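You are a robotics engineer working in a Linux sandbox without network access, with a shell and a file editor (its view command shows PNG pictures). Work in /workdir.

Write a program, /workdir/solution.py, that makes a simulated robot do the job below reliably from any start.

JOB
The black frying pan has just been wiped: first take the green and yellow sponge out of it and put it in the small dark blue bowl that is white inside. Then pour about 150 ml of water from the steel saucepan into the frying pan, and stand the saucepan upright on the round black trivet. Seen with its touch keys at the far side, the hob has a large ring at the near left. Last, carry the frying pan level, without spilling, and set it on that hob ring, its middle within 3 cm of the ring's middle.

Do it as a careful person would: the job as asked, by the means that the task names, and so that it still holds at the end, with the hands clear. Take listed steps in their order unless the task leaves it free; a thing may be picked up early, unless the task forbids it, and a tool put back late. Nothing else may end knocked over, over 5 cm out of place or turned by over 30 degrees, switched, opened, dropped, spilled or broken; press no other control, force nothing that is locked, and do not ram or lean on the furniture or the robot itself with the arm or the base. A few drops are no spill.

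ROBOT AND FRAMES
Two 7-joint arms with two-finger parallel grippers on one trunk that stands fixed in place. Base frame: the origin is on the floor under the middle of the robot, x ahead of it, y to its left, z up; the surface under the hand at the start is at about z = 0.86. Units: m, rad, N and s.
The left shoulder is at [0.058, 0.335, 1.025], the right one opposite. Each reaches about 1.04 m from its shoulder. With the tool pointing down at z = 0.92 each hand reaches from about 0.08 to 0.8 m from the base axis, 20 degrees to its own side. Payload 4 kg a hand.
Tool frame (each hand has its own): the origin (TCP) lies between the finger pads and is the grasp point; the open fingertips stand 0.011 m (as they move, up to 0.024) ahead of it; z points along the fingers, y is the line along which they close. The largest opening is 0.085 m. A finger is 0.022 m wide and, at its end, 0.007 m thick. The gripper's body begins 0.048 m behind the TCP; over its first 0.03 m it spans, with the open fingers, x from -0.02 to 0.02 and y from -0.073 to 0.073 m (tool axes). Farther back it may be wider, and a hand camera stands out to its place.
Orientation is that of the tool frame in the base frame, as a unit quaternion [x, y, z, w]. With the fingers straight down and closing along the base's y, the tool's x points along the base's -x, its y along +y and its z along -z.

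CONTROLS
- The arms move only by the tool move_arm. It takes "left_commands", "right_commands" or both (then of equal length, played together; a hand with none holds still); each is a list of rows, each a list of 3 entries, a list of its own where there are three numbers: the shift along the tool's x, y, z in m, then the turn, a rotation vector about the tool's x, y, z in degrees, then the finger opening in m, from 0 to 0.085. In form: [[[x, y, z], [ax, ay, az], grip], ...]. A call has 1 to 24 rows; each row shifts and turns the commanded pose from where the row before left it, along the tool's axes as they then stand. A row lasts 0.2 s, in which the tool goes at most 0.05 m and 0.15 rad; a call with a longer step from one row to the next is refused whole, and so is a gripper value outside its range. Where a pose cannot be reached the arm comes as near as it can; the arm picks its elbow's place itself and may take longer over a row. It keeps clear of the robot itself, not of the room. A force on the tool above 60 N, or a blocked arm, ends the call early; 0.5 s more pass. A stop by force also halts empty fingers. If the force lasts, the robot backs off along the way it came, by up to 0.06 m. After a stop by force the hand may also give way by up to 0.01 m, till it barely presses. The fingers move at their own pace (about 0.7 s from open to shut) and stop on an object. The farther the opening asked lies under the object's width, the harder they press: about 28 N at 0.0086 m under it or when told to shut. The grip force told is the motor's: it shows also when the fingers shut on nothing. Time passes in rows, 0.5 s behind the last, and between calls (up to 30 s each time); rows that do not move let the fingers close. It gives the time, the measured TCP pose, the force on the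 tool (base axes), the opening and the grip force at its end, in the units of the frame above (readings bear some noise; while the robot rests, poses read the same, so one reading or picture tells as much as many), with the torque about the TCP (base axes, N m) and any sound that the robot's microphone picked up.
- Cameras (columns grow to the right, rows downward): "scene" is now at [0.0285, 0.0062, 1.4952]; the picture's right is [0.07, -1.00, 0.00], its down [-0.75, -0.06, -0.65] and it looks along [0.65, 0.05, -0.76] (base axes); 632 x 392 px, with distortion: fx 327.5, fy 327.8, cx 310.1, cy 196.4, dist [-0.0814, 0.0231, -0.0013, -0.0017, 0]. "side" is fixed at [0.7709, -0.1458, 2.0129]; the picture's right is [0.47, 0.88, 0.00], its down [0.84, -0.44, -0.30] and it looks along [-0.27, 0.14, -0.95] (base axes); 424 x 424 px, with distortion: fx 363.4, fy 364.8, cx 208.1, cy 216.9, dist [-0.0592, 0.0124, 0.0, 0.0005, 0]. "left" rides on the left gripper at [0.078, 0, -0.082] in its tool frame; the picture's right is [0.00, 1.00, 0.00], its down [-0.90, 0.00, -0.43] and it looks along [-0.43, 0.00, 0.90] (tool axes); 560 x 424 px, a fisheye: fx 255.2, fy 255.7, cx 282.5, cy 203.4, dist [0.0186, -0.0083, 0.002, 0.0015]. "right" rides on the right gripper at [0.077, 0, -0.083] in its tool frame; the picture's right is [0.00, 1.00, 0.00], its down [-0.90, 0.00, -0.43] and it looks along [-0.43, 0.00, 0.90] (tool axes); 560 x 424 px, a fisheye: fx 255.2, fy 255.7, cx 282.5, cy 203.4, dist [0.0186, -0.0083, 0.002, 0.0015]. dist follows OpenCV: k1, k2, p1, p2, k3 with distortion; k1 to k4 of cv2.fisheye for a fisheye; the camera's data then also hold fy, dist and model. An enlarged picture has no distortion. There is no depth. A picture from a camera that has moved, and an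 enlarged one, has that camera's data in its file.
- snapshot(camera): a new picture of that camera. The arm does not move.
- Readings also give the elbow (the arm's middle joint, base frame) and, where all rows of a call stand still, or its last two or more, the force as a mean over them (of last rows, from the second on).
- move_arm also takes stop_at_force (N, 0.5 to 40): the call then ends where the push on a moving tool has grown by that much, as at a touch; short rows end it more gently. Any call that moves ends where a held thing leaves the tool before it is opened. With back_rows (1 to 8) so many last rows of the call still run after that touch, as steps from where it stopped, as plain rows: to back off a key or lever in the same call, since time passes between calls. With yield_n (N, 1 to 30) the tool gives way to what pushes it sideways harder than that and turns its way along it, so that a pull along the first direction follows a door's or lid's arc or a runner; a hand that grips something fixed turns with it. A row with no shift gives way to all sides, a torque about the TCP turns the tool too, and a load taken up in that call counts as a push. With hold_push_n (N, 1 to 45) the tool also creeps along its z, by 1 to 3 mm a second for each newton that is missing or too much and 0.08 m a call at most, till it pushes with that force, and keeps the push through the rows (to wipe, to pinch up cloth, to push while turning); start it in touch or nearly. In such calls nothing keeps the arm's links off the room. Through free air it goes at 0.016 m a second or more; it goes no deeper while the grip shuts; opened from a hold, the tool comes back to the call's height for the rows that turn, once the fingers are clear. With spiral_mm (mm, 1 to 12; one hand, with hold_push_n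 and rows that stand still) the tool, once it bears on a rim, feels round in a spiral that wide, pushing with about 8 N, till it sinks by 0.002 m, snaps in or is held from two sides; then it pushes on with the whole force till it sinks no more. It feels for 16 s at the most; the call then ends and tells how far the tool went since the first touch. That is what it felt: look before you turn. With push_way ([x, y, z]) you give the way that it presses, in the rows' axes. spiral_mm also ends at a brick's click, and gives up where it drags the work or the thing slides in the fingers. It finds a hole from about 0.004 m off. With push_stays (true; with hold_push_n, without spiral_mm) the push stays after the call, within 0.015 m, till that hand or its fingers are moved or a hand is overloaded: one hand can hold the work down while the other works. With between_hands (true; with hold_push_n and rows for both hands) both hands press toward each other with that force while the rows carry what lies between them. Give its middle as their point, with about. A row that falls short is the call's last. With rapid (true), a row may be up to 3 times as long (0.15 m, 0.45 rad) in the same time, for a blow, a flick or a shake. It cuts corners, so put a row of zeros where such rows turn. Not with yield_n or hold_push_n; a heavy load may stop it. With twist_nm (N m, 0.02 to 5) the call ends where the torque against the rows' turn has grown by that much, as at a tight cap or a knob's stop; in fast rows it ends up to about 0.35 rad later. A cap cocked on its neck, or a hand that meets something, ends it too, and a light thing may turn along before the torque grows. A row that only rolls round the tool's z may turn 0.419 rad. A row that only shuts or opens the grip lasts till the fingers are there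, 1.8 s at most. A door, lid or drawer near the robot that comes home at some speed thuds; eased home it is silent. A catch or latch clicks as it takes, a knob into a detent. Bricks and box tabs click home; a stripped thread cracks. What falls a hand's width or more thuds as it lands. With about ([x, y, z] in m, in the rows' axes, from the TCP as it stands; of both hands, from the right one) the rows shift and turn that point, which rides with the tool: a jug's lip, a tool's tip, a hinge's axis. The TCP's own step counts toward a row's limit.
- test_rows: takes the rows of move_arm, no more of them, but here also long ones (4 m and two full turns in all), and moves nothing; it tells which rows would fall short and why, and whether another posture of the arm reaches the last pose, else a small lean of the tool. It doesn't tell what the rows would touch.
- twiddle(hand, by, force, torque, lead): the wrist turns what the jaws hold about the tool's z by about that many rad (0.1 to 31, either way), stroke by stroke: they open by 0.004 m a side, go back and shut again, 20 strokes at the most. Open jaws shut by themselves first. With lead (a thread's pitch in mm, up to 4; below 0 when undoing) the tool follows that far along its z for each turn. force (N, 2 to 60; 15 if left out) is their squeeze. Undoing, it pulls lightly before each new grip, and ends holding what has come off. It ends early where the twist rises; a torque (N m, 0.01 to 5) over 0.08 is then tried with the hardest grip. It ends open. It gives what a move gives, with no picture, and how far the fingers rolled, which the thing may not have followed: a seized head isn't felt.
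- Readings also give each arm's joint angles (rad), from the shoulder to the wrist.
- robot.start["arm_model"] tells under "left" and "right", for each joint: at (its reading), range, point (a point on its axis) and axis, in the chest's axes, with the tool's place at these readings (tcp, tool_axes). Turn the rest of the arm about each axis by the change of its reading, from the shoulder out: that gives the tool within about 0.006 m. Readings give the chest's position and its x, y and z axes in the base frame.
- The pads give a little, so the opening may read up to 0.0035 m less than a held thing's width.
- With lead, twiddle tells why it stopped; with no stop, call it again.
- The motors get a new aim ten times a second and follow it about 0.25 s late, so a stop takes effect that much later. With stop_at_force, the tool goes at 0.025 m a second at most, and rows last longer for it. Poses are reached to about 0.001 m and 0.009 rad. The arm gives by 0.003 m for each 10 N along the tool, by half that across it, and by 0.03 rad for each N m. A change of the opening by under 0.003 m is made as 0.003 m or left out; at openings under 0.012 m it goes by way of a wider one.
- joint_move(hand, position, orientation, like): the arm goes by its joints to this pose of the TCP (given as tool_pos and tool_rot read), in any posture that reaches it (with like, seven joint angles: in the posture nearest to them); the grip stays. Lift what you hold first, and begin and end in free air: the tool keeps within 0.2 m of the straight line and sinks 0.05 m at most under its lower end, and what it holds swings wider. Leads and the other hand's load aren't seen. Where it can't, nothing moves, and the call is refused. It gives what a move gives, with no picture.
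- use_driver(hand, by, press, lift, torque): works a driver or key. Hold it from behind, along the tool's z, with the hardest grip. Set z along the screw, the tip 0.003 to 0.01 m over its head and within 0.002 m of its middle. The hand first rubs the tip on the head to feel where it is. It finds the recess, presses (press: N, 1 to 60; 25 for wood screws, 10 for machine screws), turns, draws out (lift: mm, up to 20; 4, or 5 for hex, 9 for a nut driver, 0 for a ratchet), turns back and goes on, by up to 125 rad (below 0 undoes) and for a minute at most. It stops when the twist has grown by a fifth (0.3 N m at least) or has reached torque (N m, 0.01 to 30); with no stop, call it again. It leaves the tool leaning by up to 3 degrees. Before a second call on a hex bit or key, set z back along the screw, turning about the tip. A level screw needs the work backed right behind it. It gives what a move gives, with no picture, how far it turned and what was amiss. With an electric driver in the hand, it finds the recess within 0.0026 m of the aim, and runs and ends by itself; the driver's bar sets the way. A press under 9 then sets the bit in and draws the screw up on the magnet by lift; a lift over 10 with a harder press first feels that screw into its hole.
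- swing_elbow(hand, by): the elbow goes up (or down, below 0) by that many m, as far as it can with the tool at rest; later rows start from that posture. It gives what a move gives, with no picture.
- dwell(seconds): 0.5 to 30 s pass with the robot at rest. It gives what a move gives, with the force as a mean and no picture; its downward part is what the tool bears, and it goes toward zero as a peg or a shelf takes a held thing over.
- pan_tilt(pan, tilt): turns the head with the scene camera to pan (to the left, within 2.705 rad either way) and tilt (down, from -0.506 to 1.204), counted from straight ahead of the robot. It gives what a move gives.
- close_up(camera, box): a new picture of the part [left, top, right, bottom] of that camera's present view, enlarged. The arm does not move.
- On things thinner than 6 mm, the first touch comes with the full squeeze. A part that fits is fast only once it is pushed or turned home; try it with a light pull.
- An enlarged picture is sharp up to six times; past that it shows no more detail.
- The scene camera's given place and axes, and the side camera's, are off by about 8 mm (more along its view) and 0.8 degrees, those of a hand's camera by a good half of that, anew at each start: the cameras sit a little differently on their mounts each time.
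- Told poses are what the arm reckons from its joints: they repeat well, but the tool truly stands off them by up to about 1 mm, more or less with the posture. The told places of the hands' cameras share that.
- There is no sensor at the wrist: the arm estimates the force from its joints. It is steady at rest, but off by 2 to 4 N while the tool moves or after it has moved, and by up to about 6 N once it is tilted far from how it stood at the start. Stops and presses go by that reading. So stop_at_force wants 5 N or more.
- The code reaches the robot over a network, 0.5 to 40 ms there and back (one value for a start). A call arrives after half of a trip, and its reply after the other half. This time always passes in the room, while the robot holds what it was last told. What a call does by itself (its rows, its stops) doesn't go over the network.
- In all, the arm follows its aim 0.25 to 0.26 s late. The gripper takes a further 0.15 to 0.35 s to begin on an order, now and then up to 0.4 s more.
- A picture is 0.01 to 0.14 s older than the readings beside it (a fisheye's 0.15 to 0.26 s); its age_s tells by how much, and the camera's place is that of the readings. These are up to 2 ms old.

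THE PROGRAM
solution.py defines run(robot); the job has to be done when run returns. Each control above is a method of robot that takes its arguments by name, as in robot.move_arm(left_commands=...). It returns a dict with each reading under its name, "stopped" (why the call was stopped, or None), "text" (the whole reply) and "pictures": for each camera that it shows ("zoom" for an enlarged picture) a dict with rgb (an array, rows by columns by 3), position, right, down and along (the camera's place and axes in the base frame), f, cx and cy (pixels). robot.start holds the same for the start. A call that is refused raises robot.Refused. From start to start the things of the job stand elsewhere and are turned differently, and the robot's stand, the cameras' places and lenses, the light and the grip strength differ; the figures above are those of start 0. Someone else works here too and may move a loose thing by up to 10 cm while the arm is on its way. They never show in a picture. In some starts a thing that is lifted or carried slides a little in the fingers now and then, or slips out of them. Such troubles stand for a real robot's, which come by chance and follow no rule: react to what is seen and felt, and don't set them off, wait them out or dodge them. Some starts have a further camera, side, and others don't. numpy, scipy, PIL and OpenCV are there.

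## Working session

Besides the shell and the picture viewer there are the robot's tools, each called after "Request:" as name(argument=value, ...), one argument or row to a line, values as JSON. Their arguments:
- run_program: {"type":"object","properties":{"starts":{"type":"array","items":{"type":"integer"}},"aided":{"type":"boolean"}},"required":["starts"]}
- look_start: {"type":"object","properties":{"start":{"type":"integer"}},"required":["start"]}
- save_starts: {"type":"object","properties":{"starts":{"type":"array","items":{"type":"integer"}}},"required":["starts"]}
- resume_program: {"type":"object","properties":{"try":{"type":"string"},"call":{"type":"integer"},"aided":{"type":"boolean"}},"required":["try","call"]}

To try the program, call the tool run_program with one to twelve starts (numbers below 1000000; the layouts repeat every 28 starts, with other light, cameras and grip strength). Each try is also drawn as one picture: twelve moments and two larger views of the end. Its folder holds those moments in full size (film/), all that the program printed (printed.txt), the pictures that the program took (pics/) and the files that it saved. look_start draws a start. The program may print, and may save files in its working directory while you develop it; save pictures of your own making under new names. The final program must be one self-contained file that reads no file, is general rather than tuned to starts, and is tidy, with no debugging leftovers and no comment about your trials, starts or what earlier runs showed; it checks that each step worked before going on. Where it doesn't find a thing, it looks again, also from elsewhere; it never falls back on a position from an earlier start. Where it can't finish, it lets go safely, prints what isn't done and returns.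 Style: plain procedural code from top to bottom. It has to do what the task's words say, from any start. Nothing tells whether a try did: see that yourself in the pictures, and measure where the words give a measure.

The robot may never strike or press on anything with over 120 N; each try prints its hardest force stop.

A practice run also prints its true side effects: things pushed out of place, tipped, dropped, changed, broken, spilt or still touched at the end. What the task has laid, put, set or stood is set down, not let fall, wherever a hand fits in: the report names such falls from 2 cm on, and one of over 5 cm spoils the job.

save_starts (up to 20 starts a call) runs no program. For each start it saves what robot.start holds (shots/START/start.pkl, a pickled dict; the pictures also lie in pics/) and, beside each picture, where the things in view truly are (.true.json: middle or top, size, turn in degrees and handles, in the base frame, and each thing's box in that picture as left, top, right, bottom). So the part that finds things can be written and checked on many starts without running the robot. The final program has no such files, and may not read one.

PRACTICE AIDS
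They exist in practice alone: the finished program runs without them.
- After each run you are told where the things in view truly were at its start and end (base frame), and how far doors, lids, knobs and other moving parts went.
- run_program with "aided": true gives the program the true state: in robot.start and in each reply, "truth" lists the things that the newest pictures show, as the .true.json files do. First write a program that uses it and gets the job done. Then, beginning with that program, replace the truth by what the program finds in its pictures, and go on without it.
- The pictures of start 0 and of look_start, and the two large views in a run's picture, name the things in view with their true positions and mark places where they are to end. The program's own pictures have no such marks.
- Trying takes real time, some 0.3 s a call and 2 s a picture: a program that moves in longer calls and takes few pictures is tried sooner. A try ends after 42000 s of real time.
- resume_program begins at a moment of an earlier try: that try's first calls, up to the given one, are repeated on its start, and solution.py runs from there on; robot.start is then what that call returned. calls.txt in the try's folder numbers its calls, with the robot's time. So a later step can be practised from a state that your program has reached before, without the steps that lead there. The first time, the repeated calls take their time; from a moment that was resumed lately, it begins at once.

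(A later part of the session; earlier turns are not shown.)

View /workdir/dev/m.png

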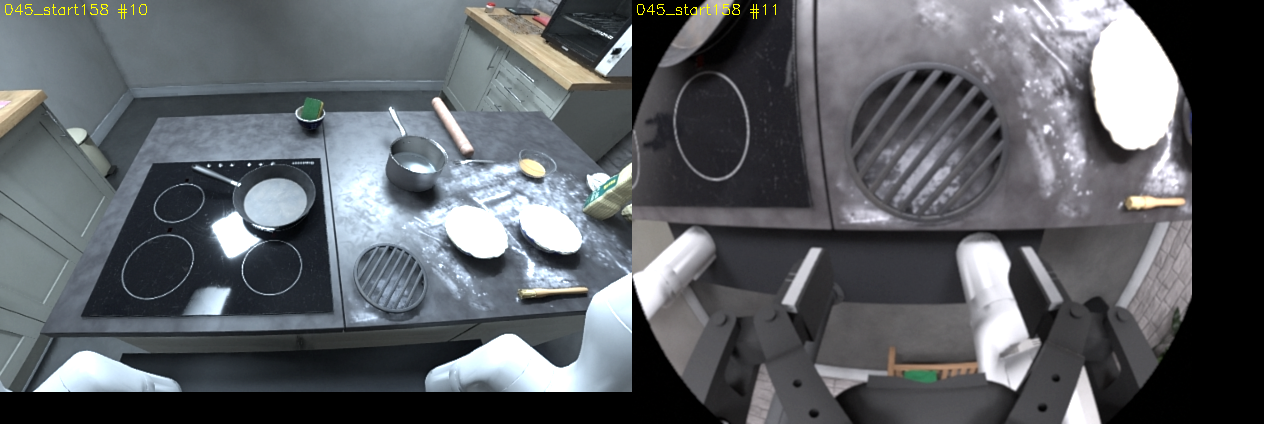

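```bash
cd /workdir && cat dev/build.sh && cat dev/p1_base.py
```

```text
cd /workdir; cat dev/p1_base.py dev/p2_find.py dev/p3_held.py dev/p4_arm.py dev/p5_job.py > dev/main.py; cat dev/main.py "$@" > solution.py
"""Put the sponge in the bowl, pour 150 ml from the saucepan into the frying pan,
stand the saucepan on the trivet and set the frying pan on the hob's near left ring.

Poses are 4 x 4 matrices in the base frame; angles are in degrees unless said otherwise.
"""
from itertools import product
from types import SimpleNamespace

import cv2
import numpy as np
from scipy.spatial.transform import Rotation

UP = np.array([0.0, 0.0, 1.0])
HANDS = ("left", "right")
COUNTER, HOB, TRIVET_TOP = 0.860, 0.866, 0.878
POUR_ML = 150
CLING = 2.9  # water stops running this much tilt before its level sinks to the brim
RIPPLED = 0.94  # water that has not come to rest looks like this part of what it is
PAN_TILT = 9  # of the frying pan while it is filled
RING_SPACING = 0.295  # from the hob's left rings to its right ones

# Round things: the height they stand on, and their circular edges as (radius, height above that), the rim first.
FOOT = {"ring": HOB, "frying pan": HOB, "saucepan": COUNTER, "bowl": COUNTER, "trivet": COUNTER}
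EDGES = {"ring": [(0.089, 0.0)],
         "frying pan": [(0.118, 0.041), (0.095, 0.005)],
         "saucepan": [(0.088, 0.089), (0.0835, 0.083)],
         "bowl": [(0.0545, 0.060)],
         "trivet": [(0.089, 0.017), (0.079, 0.017)]}
# A vessel's edges as the hand that holds it sees them: the rim, its inner edge if it has one, and the base.
HELD_EDGES = {"frying pan": [(0.118, 0.041), (0.096, 0.004)],
              "saucepan": [(0.088, 0.089), (0.0835, 0.083), (0.0855, 0.005)]}
# The ends of each handle's middle line, as (radius, height).
HANDLE = {"frying pan": [(0.135, 0.043), (0.265, 0.066)], "saucepan": [(0.105, 0.075), (0.25, 0.093)]}
# The least scores for a thing sought anywhere, and for one sought near its last place.
CLEARLY = {"ring": 0.55, "frying pan": 0.55, "saucepan": 0.45, "bowl": 0.62, "trivet": 0.33, "sponge": 0}
PARTLY = {"ring": 0.4, "frying pan": 0.3, "saucepan": 0.25, "bowl": 0.33, "trivet": 0.3, "sponge": 0}
HELD_CLEARLY = 0.25
PLAY = {"standing": 0.006, "frying pan": 0.006, "saucepan": 0.02}  # how freely a gripped vessel tilts, in rad
SLIDE_LIMIT = {"frying pan": 0.012, "saucepan": 0.02}  # a vessel that has slid farther is gripped anew
POT_RADIUS, POT_FLOOR = 0.0835, 0.0035  # the saucepan's inside
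POT_SAG = 2.8  # how far it droops when it is held by its rim
CARRY_HEIGHT = 0.897  # of its base: low, but clear of the trivet
SPONGE_HEIGHT = 0.030

WRIST, REACH = 0.3095, 0.730  # from the wrist to the TCP; from the shoulder to the wrist at most
PARKED = np.array([-0.95, 0.25, 0.0, 1.2, 0.0, 1.45, 0.0])
HOVER = 1.06  # the TCP's height for a look from above
# The gripper as balls in the tool frame: x, y, z, radius.
GRIPPER = np.array([[0, 0.03, 0.005, 0.015], [0, -0.03, 0.005, 0.015], [0, 0.05, -0.06, 0.025], [0, -0.05, -0.06, 0.025],
                    [0.078, 0, -0.095, 0.03], [0, 0, -0.11, 0.042], [0, 0, -0.17, 0.048], [0, 0, -0.24, 0.055],
                    [0, 0, -0.31, 0.065]])


# ---------------------------------------------------------------- geometry

def unit(v):
    return v / (np.linalg.norm(v, axis=-1, keepdims=True) + 1e-12)


def heading(angle):
    a = np.radians(angle)
    return np.stack([np.cos(a), np.sin(a), 0 * a], -1)


def azimuth(v):
    return np.degrees(np.arctan2(v[1], v[0]))


def apart(a, b):
    return np.hypot(a[0] - b[0], a[1] - b[1])


def shift(v):
    pose = np.eye(4)
    pose[:3, 3] = v
    return pose


def turn(axis, angle):
    pose = np.eye(4)
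    pose[:3, :3] = Rotation.from_euler(axis, angle, degrees=True).as_matrix()
    return pose


def placed(pose, points):
    return points @ np.swapaxes(pose[..., :3, :3], -1, -2) + pose[..., None, :3, 3]


def circle(radius, height, count=96):
    return radius * heading(np.linspace(0, 360, count, endpoint=False)) + height * UP


def disc(radius, height, count=200):
    k = np.arange(count)
    return radius * np.sqrt((k[:, None] + 0.5) / count) * heading(137.5 * k) + height * UP


def maximise(score, start, spread, rounds=20):
    """Evolution strategy; score takes a batch of parameter rows."""
    random = np.random.default_rng(0)
    mean, covariance = np.array(start, float), np.diag(np.square(spread))
    for _ in range(rounds):
        trials = random.multivariate_normal(mean, covariance, 240)
        steps = trials[np.argsort(-score(trials))[:30]] - mean
        mean = mean + steps.mean(0)
        covariance = 0.4 * covariance + 0.6 * steps.T @ steps / len(steps)
    return mean


# ---------------------------------------------------------------- pictures

def project(cam, points):
    x, y, z = np.moveaxis((points - cam["position"]) @ np.array([cam["right"], cam["down"], cam["along"]]).T, -1, 0)
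    d = cam.get("dist", np.zeros(5))
    if cam.get("model") == "fisheye":
        r = np.hypot(x, y) + 1e-9
        t = np.arctan2(r, z)
        k = t * np.polyval([d[3], d[2], d[1], d[0], 1], t * t) / r
        x, y = x * k, y * k
    else:
        x, y = x / np.maximum(z, 0.01), y / np.maximum(z, 0.01)
        r2 = np.minimum(x * x + y * y, 2.0)
        k = np.polyval([d[4], d[1], d[0], 1], r2)
        x, y = (x * k + 2 * d[2] * x * y + d[3] * (r2 + 2 * x * x),
                y * k + 2 * d[3] * x * y + d[2] * (r2 + 2 * y * y))
    return np.stack([cam["f"] * x + cam["cx"], cam.get("fy", cam["f"]) * y + cam["cy"]], -1)


def sample(image, pixels):
    rows = pixels.reshape(-1, pixels.shape[-2], 2).astype(np.float32)
    parts = [cv2.remap(image, part, None, cv2.INTER_LINEAR) for part in np.array_split(rows, len(rows) // 30000 + 1)]
    return np.concatenate(parts).reshape(pixels.shape[:-1] + image.shape[2:])


def brightness(cam):
    return np.log(cam["rgb"].mean(2, dtype=np.float32) + 15)


def slopes(image, blur):
    return np.dstack(np.gradient(cv2.GaussianBlur(image, (0, 0), blur))[::-1])


def edge_field(cam, blur):
    """Edge direction as a double-angle vector, of length near 1 on clear edges and lines."""
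    gx, gy = np.moveaxis(slopes(brightness(cam), blur), -1, 0)
    if cam.get("model") == "fisheye":  # leave out the black border
        rows, columns = np.indices(gx.shape)
        gx, gy = np.array([gx, gy]) * (np.hypot(columns - cam["cx"], rows - cam["cy"]) < 1.13 * cam["f"] - 3 * blur)
    tensor = cv2.GaussianBlur(np.dstack([gx * gx - gy * gy, 2 * gx * gy, gx * gx + gy * gy]), (0, 0), blur)
    return tensor[..., :2] / (tensor[..., 2:] + (0.04 / blur) ** 2)


def normals(pixels):
    return unit(np.gradient(pixels, axis=-2))[..., ::-1] * [1, -1]


def edge_match(cam, field, curves):
    """For each point of the curves, how well an edge in the picture runs along it (-1 to 1)."""
    pixels = project(cam, curves)
    nx, ny = np.moveaxis(normals(pixels), -1, 0)
    found = sample(field, pixels)
    return found[..., 0] * (nx * nx - ny * ny) + found[..., 1] * 2 * nx * ny
```

```bash
cd /workdir && cat dev/p2_find.py dev/p3_held.py
```

```text
# ---------------------------------------------------------------- things that stand

def likeness(cam, field, name, spot):
    """How much the picture in and around a circle looks like the named thing (0 to 1)."""
    light = brightness(cam)
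    radius, height = EDGES[name][0]

    def shade(points):
        return sample(light, project(cam, spot + points))

    inside = disc(0.78 * radius, height)
    bars = np.linalg.norm(sample(field, project(cam, spot + inside)).mean(0))
    if name == "ring":  # a thin bright line
        line = np.max([shade(circle(radius + d, 0)) for d in (-0.002, 0, 0.002)], 0)
        beside = np.maximum(shade(circle(radius - 0.009, 0)), shade(circle(radius + 0.009, 0)))
        measure = np.percentile(line - beside, 60) / 0.4
    elif name == "trivet":  # parallel bars
        measure = bars / 0.5
    elif name == "bowl":  # white inside, dark outside
        measure = np.percentile(shade(inside), 70) - np.percentile(shade(circle(0.047, 0.025)), 15)
    elif name == "saucepan":  # plain grey, like the counter
        measure = min((0.8 - abs(np.median(shade(inside)) - np.median(light))) / 0.45, 1.4 - 1.6 * bars)
    else:
        measure = 1.0
    return float(np.clip(measure, 0, 1))


def round_things(cam, name, near, within, by_looks):
    """Places of the named round thing around the foot point near, as (score, foot point), the best first."""
    pixel = np.linalg.norm(near + EDGES[name][0][1] * UP - cam["position"]) / cam["f"]
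    step = max(0.003, 1.3 * pixel)
    coarse, fine = edge_field(cam, 0.6 * step / pixel), edge_field(cam, max(0.8, 0.001 / pixel))

    def match(field, spots, count):
        each = [edge_match(cam, field, spots[..., None, :] + circle(r, h, count)).mean(-1) for r, h in EDGES[name]]
        return (np.mean(each, 0) + np.min(each, 0)) / 2

    ticks = np.arange(-within, within, step)
    grid = near + np.dstack(np.meshgrid(ticks, ticks, [0]))
    scores = np.array([match(coarse, row, 40) for row in grid], np.float32)
    peaks = (scores == cv2.dilate(scores, np.ones((7, 7)))) & (np.linalg.norm(grid - near, axis=-1) < within)
    found = []
    for spot in grid[peaks][np.argsort(-scores[peaks])[:12]]:
        spot = spot + maximise(lambda d: match(fine, spot + d, 64) - 0.02 * (d[:, 2] / (2 * pixel + 0.003)) ** 2,
                               np.zeros(3), [step, step, step], 8)
        score = match(fine, spot, 96) * (likeness(cam, fine, name, spot) if by_looks else 1)
        found.append((score, np.r_[spot[:2], near[2]]))
    return sorted(found, key=lambda item: -item[0])


def handle_scores(cam, name, spot):
    """Evidence for the handle at each whole degree of azimuth: both of its sides show as edges."""
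    field = edge_field(cam, 1.0)
    radius, height = np.linspace(*HANDLE[name], 24).T
    along = heading(np.arange(360.0))[:, None]
    middle = spot + radius[:, None] * along + height[:, None] * UP
    across = unit(np.cross(along, middle - cam["position"]))
    sides = [np.max([edge_match(cam, field, middle + side * half * across) for half in (0.006, 0.009, 0.012)], 0)
             for side in (-1, 1)]
    return np.minimum(*sides).mean(1)


def sponge_colours(cam):
    red, green, blue = np.moveaxis(np.log(cv2.GaussianBlur(cam["rgb"], (3, 3), 0).astype(np.float32) + 8), -1, 0)
    return (green - red > 0.2) & (green - blue > 0.12), (green - blue > 0.5) & (red - green < 0.3)


def sponge_in(cam, near, within):
    """The middle of the sponge's top, taken to be as high as near, and the azimuth of its long side; or None."""
    ticks = np.arange(-within, within, 0.002)
    grid = near + np.dstack(np.meshgrid(ticks, ticks, [0]))
    pixels = project(cam, grid)
    for mask in sponge_colours(cam):
        plan = cv2.morphologyEx(sample(mask.astype(np.uint8), pixels), cv2.MORPH_OPEN, np.ones((3, 3)))
        _, labels, stats, _ = cv2.connectedComponentsWithStats(plan)
        for label in 1 + np.argsort(-stats[1:, cv2.CC_STAT_AREA])[:3]:
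            (x, y), sides, angle = cv2.minAreaRect(np.float32(grid[labels == label][:, :2] * 1000))
            if 55 < max(sides) < 130 and 35 < min(sides) < 90:
                return np.array([x / 1000, y / 1000, near[2]]), angle if sides[0] > sides[1] else angle + 90
    return None


# ---------------------------------------------------------------- things in the hand

def in_sight(cam, tool, points):
    """Which points lie in the hand camera's picture and are not behind the shut fingers."""
    pixels = project(cam, points)
    inside = np.linalg.norm(pixels - [cam["cx"], cam["cy"]], axis=-1) < 1.1 * cam["f"]
    inside &= (pixels > 3).all(-1) & (pixels < np.array(cam["rgb"].shape[1::-1]) - 4).all(-1)
    eye, points = (cam["position"] - tool[:3, 3]) @ tool[:3, :3], (points - tool[:3, 3]) @ tool[:3, :3]
    part = (0.013 - eye[0]) / (points[..., 0] - eye[0])
    _, y, z = np.moveaxis(eye + part[..., None] * (points - eye), -1, 0)
    behind = (part > 0) & (part < 1) & (z < 0.03) & (abs(y) < np.where(z < -0.008, 0.018 - 1.5 * z, 0.018))
    return inside & ~behind


def past_rim(eye, points, name):
    """How far outside the vessel's rim the lines of sight to the points pass; all in the vessel's frame."""
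    radius, height = EDGES[name][0]
    crossing = points + (eye - points) * (height - points[..., 2:]) / (eye[..., 2:] - points[..., 2:])
    return np.linalg.norm(crossing[..., :2], axis=-1) - radius


def wedge_ml(depth, slope):
    """Water in the saucepan whose surface is depth above the floor's middle and tilted by slope."""
    x = (np.arange(400) / 200 - 0.9975) * POT_RADIUS
    return 1e6 * 2 * POT_RADIUS * np.mean(2 * np.sqrt(POT_RADIUS ** 2 - x * x) * np.maximum(depth - x * slope, 0))


def brim_tilt(ml):
    """The tilt at which the saucepan begins to run over when it holds this much."""
    tilts = np.arange(80.0, 5.0, -1.0)
    radius, height = EDGES["saucepan"][0]
    brims = [wedge_ml(height - POT_FLOOR - radius * slope, slope) for slope in np.tan(np.radians(tilts))]
    return float(np.interp(ml, brims, tilts))


def water_edge(depth, gradient):
    """The water's outline in the saucepan's frame: 72 points on the wall, then 40 across the floor."""
    slope, uphill = np.linalg.norm(gradient, axis=1)[:, None] + 1e-6, azimuth(gradient.T)[:, None]
    end = np.degrees(np.arccos(np.clip(depth / slope / POT_RADIUS, -1, 1)))
    wall = POT_RADIUS * heading(uphill + end + (180 - end) * np.linspace(0, 2, 72))
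    points = np.hstack([wall, np.linspace(wall[:, -1], wall[:, 0], 42, axis=1)[:, 1:-1]])
    points[..., 2] = POT_FLOOR + depth - (points[..., :2] * gradient[:, None]).sum(-1)
    return points


def fit_held(cam, tool, name, guess, tilt_spread):
    """Fit the held vessel to the hand camera's picture: its pose, the fit's score, and the saucepan's water in ml.

    The unknowns are a shift along the tool's axes, two tilts about the grip, and the water's depth and slosh.
    """
    spread = np.array([0.005, 0.005, 0.009, tilt_spread, tilt_spread, 0.1, 0.012, 0.012])
    grip = np.linalg.solve(guess, tool[:, 3])[:3]
    curves = np.array([circle(r, h, 128) for r, h in HELD_EDGES[name]])
    blue_green = np.log(cam["rgb"].astype(np.float32) + 8) @ np.float32([-1, 0.5, 0.5])

    def poses(x):
        found = np.tile(guess, (len(x), 1, 1))
        found[:, :3, :3] = guess[:3, :3] @ Rotation.from_rotvec(x[:, 3:5] @ np.eye(3)[:2]).as_matrix()
        found[:, :3, 3] = placed(tool, x[:, :3]) - found[:, :3, :3] @ grip
        return found

    def gradient(pose, x):
        return pose[..., 2, :2] / pose[..., 2, 2:3] + x[..., 6:]

    def eyes(pose):
        return (cam["position"] - pose[:, None, :3, 3]) @ pose[:, :3, :3]

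    def outline(x):
        pose = poses(x)
        eye, points = eyes(pose), placed(pose[:, None], curves)
        seen, past = 1.0 * in_sight(cam, tool, points), past_rim(eye[:, None], curves, name)
        outer_side = (curves[-1] * (eye - curves[-1]))[..., :2].sum(-1) > 0
        seen[:, 1:-1] *= past[:, 1:-1] < -0.004
        seen[:, -1] *= 0.3 * (past[:, -1] < -0.004) + (past[:, -1] > 0.005) * outer_side  # faint under water
        return (edge_match(cam, field, points) * seen).sum((1, 2)) / (0.5 * seen.sum((1, 2)) + 100)

    def water(x):
        pose = poses(x)
        inner = water_edge(x[:, 5:6], gradient(pose, x))
        points = placed(pose, inner)
        pixels = project(cam, points)
        seen = (past_rim(eyes(pose), inner, name) < -0.004) & in_sight(cam, tool, points)
        seen[:, 72:] &= np.linalg.norm(inner[:, 71] - inner[:, 0], axis=-1)[:, None] > 0.04
        each = np.tanh((sample(tint, pixels) * normals(pixels)).sum(-1)) + 0.5 * edge_match(cam, field, points)
        return (each * seen).sum(1) / (0.5 * seen.sum(1) + 35)

    def likely(x):
        return sum(part(x) for part in parts) - 0.004 * ((x / spread) ** 2).sum(1)

    x, parts = np.zeros(8), [outline]
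    for blur, reach in ((3.5, 1.2), (2.5, 0.7), (1.3, 0.3)):
        field, tint = edge_field(cam, blur), 40 * blur * slopes(blue_green, 1.2 * blur)
        x = maximise(likely, x, reach * spread * np.r_[np.ones(5), 0.04, 1, 1], 14)
        if name == "saucepan" and water not in parts:
            trials = np.tile(np.r_[x[:5], 0, 0, 0], (250, 1))
            trials[:, 5] = np.linspace(0.005, EDGES[name][1][1], 250) - POT_RADIUS * np.linalg.norm(gradient(guess, x))
            x, parts = trials[water(trials).argmax()], [outline, water]
    pose = poses(x[None])[0]
    return pose, np.mean([part(x[None]) for part in parts]), wedge_ml(x[5], np.linalg.norm(gradient(pose, x)))
```

```bash
cd /workdir && cat dev/p4_arm.py
```

```text
# ---------------------------------------------------------------- planning

def arm_model(start, hand):
    model = start["arm_model"][hand]
    origin, axes = np.array(start["chest position"]), np.array(start["chest axes"])
    tool = shift(np.array(model["tcp"]) @ axes + origin)
    tool[:3, :3] = Rotation.from_matrix((np.array(model["tool_axes"]) @ axes).T).as_matrix()
    points = np.array(model["point"]) @ axes + origin
    low, high = np.array(model["range"]).T
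    return SimpleNamespace(at=np.array(model["at"]), low=low, high=high, points=points, shoulder=points[1],
                           axes=unit(np.array(model["axis"]) @ axes), tool=tool)


def forward(arm, joints):
    """The tool's pose and the Jacobian."""
    turns = Rotation.from_rotvec(arm.axes * (joints - arm.at)[:, None]).as_matrix()
    link, points, axes = np.eye(4), np.empty((7, 3)), np.empty((7, 3))
    for i in range(7):
        points[i], axes[i] = link[:3, :3] @ arm.points[i] + link[:3, 3], link[:3, :3] @ arm.axes[i]
        link[:3, :3] = link[:3, :3] @ turns[i]
        link[:3, 3] = points[i] - link[:3, :3] @ arm.points[i]
    tool = link @ arm.tool
    return tool, np.vstack([np.cross(axes, tool[:3, 3] - points).T, axes.T])


def inverse(arm, joints, pose):
    """Joint angles for the pose, with the elbow up, and their least distance from a limit (rad; -1 if none)."""
    weights = np.array([1, 1, 1, 0.3, 0.3, 0.3])
    for _ in range(40):
        tool, jacobian = forward(arm, joints)
        error = weights * np.r_[pose[:3, 3] - tool[:3, 3], Rotation.from_matrix(pose[:3, :3] @ tool[:3, :3].T).as_rotvec()]
        jacobian = weights[:, None] * jacobian
        pseudo = jacobian.T @ np.linalg.inv(jacobian @ jacobian.T + 1e-4 * np.eye(6))
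        wish = -0.5 * joints[2] * np.eye(7)[2]
        step = pseudo @ (error - jacobian @ wish) + wish
        if abs(step).max() < 0.01 and np.linalg.norm(error) < 0.001:
            return joints, min((joints - arm.low).min(), (arm.high - joints).min())
        joints = np.clip(joints + step * min(1, 0.4 / abs(step).max()), arm.low, arm.high)
    return joints, -1.0


def wrist_offset(arm, pose):
    return pose[:3, 3] - WRIST * pose[:3, 2] - arm.shoulder


def pulled_in(arm, pose):
    """The pose, drawn level toward the shoulder as far as easy reach needs."""
    offset = wrist_offset(arm, pose)
    excess = np.hypot(*offset[:2]) - np.sqrt((REACH - 0.024) ** 2 - offset[2] ** 2)
    return shift(-max(excess, 0) * heading(azimuth(offset))) @ pose


def hovering(arm, pose):
    return pulled_in(arm, shift((HOVER - pose[2, 3]) * UP) @ pose)


def between(a, b, part):
    pose = shift(a[:3, 3] + part * (b[:3, 3] - a[:3, 3]))
    swing = Rotation.from_matrix(a[:3, :3].T @ b[:3, :3]).as_rotvec()
    pose[:3, :3] = a[:3, :3] @ Rotation.from_rotvec(part * swing).as_matrix()
    return pose


def separation(a, b):
    return np.linalg.norm(a[:3, 3] - b[:3, 3]), np.degrees(Rotation.from_matrix(a[:3, :3].T @ b[:3, :3]).magnitude())


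def joint_room(arm, path, joints=None):
    """The least room to a joint limit along the path, and the posture to begin it in."""
    if max(np.linalg.norm(wrist_offset(arm, pose)) for pose in path) > REACH:
        return -1.0, None
    seeds = [np.array([0, 0.6, 0, 1.35, 0, 1.2, roll]) for roll in (-1.6, 1.6)] if joints is None else [np.array(joints)]
    first, room = max((inverse(arm, seed, path[0]) for seed in seeds), key=lambda found: found[1])
    joints = first
    for a, b in zip(path, path[1:]):
        for part in (0.5, 1.0):
            if room > 0:
                joints, here = inverse(arm, joints, between(a, b, part))
                room = min(room, here)
    return room, first


def crowding(bot, poses, names):
    """A cost that grows as the gripper, at these poses, comes near the named things."""
    posts = []
    for name in names:
        posts.append([*bot.place[name], *EDGES[name][0]])
        if name in HANDLE:
            posts += [[*bot.place[name] + r * heading(bot.facing[name]), 0.015, h + 0.008]
                      for r, h in np.linspace(*HANDLE[name], 6)]
    posts, poses = np.array(posts), np.array(poses)
    offsets = placed(poses, GRIPPER[:, :3])[:, :, None] - posts[:, :3]
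    outside = np.maximum([np.linalg.norm(offsets[..., :2], axis=-1) - posts[:, 3], offsets[..., 2] - posts[:, 4]], 0)
    gap = (np.linalg.norm(outside, axis=0) - GRIPPER[:, 3:]).min()
    return 100 * max(0, 0.025 - gap)


def choose(bot, route, choices, from_here=False):
    """Of the plans that route makes from the choices, the cheapest that leaves the joints room; or None."""
    best, best_cost = None, np.inf
    for plan, choice in sorted(((route(bot, *choice), choice) for choice in choices), key=lambda pair: pair[0].cost):
        if plan.cost >= best_cost:
            break
        joints = bot.now[plan.hand + "_joint angles"] if from_here else None
        room, plan.joints = joint_room(bot.arm[plan.hand], plan.path, joints)
        cost = plan.cost + 3 * max(0, 0.6 - room)
        if room > 0.2 and cost < best_cost:
            best, best_cost, plan.choice = plan, cost, choice
    return best


# ---------------------------------------------------------------- moving

def tool_pose(bot, hand):
    pose = shift(bot.now[hand + "_tool_pos"])
    pose[:3, :3] = Rotation.from_quat(bot.now[hand + "_tool_rot"]).as_matrix()
    return pose


def team(bot, hand):
    """The hands that move with this one: both, if they have hold of the same thing."""
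    names = [load.name for load in bot.load.values()]
    return ("right", "left") if len(set(names)) < len(names) else (hand,)


def play(bot, hand, poses, **options):
    """One call through the poses; gives why it stopped, or None."""
    hands, motions = team(bot, hand), np.array(poses) @ np.linalg.inv(bot.aim[hand])
    for each in hands:
        rows = options[each + "_commands"] = []
        for pose in motions @ bot.aim[each]:
            step = np.linalg.solve(bot.aim[each], pose)
            swing = Rotation.from_matrix(step[:3, :3]).as_rotvec(degrees=True)
            rows.append([step[:3, 3].tolist(), swing.tolist(), bot.grip[each]])
            bot.aim[each] = pose
    bot.now = bot.robot.move_arm(**options)
    distance, angle = np.max([separation(tool_pose(bot, each), bot.aim[each]) for each in hands], 0)
    stopped = bot.now["stopped"] or ("the arm fell short" if distance > 0.012 or angle > 5 else None)
    if stopped:
        bot.aim.update({each: tool_pose(bot, each) for each in hands})
    return stopped


def move(bot, hand, goal, speed=0.12, hold=np.eye(4)):
    """Ease to the goal in a straight line; with hold (the tool's pose in a load's frame) it is the load's goal."""
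    start = bot.aim[hand] @ np.linalg.inv(hold)
    distance, angle = separation(start, goal)
    rows = 7.5 * max(distance / speed, angle / min(40, 350 * speed), 0.7)
    legs = int(np.ceil(rows / 24))
    ease = np.linspace(0, 1, int(np.ceil(rows / legs)) + 1)[1:]
    for leg in range(legs):
        stopped = play(bot, hand, [between(start, goal, (leg + s * s * (3 - 2 * s)) / legs) @ hold for s in ease])
        if stopped:
            raise RuntimeError(stopped)


def feel_to(bot, hand, goal, force, hold=np.eye(4)):
    """Like move, but slowly and only until the force changes; tells whether that ended it."""
    start = bot.aim[hand] @ np.linalg.inv(hold)
    distance, angle = separation(start, goal)
    parts = np.linspace(0, 1, int(np.clip(max(distance / 0.004, angle / 2.5), 3, 24)) + 1)[1:]
    return play(bot, hand, [between(start, goal, part) @ hold for part in parts], stop_at_force=force) is not None


def set_grip(bot, hand, opening):
    bot.grip[hand] = opening
    bot.now = bot.robot.move_arm(**{hand + "_commands": [[[0, 0, 0], [0, 0, 0], opening]] * 3})


def swing_to(bot, hand, pose, joints):
    bot.now = bot.robot.joint_move(hand=hand, position=pose[:3, 3].tolist(), like=joints.tolist(),
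                                   orientation=Rotation.from_matrix(pose[:3, :3]).as_quat().tolist())
    bot.aim[hand] = tool_pose(bot, hand)
    if separation(bot.aim[hand], pose)[0] > 0.02:
        raise RuntimeError("the %s arm did not arrive" % hand)


def park(bot, hand):
    """Take the empty hand up and out to its side, out of the head camera's view."""
    pose = forward(bot.arm[hand], PARKED)[0]
    if separation(bot.aim[hand], pose)[0] > 0.02:
        if bot.aim[hand][2, 3] < HOVER - 0.01:
            move(bot, hand, hovering(bot.arm[hand], bot.aim[hand]))
        swing_to(bot, hand, pose, PARKED)


def park_both(bot):
    for hand in HANDS:
        park(bot, hand)


def picture(bot, camera):
    return bot.robot.snapshot(camera=camera)["pictures"][camera]
```

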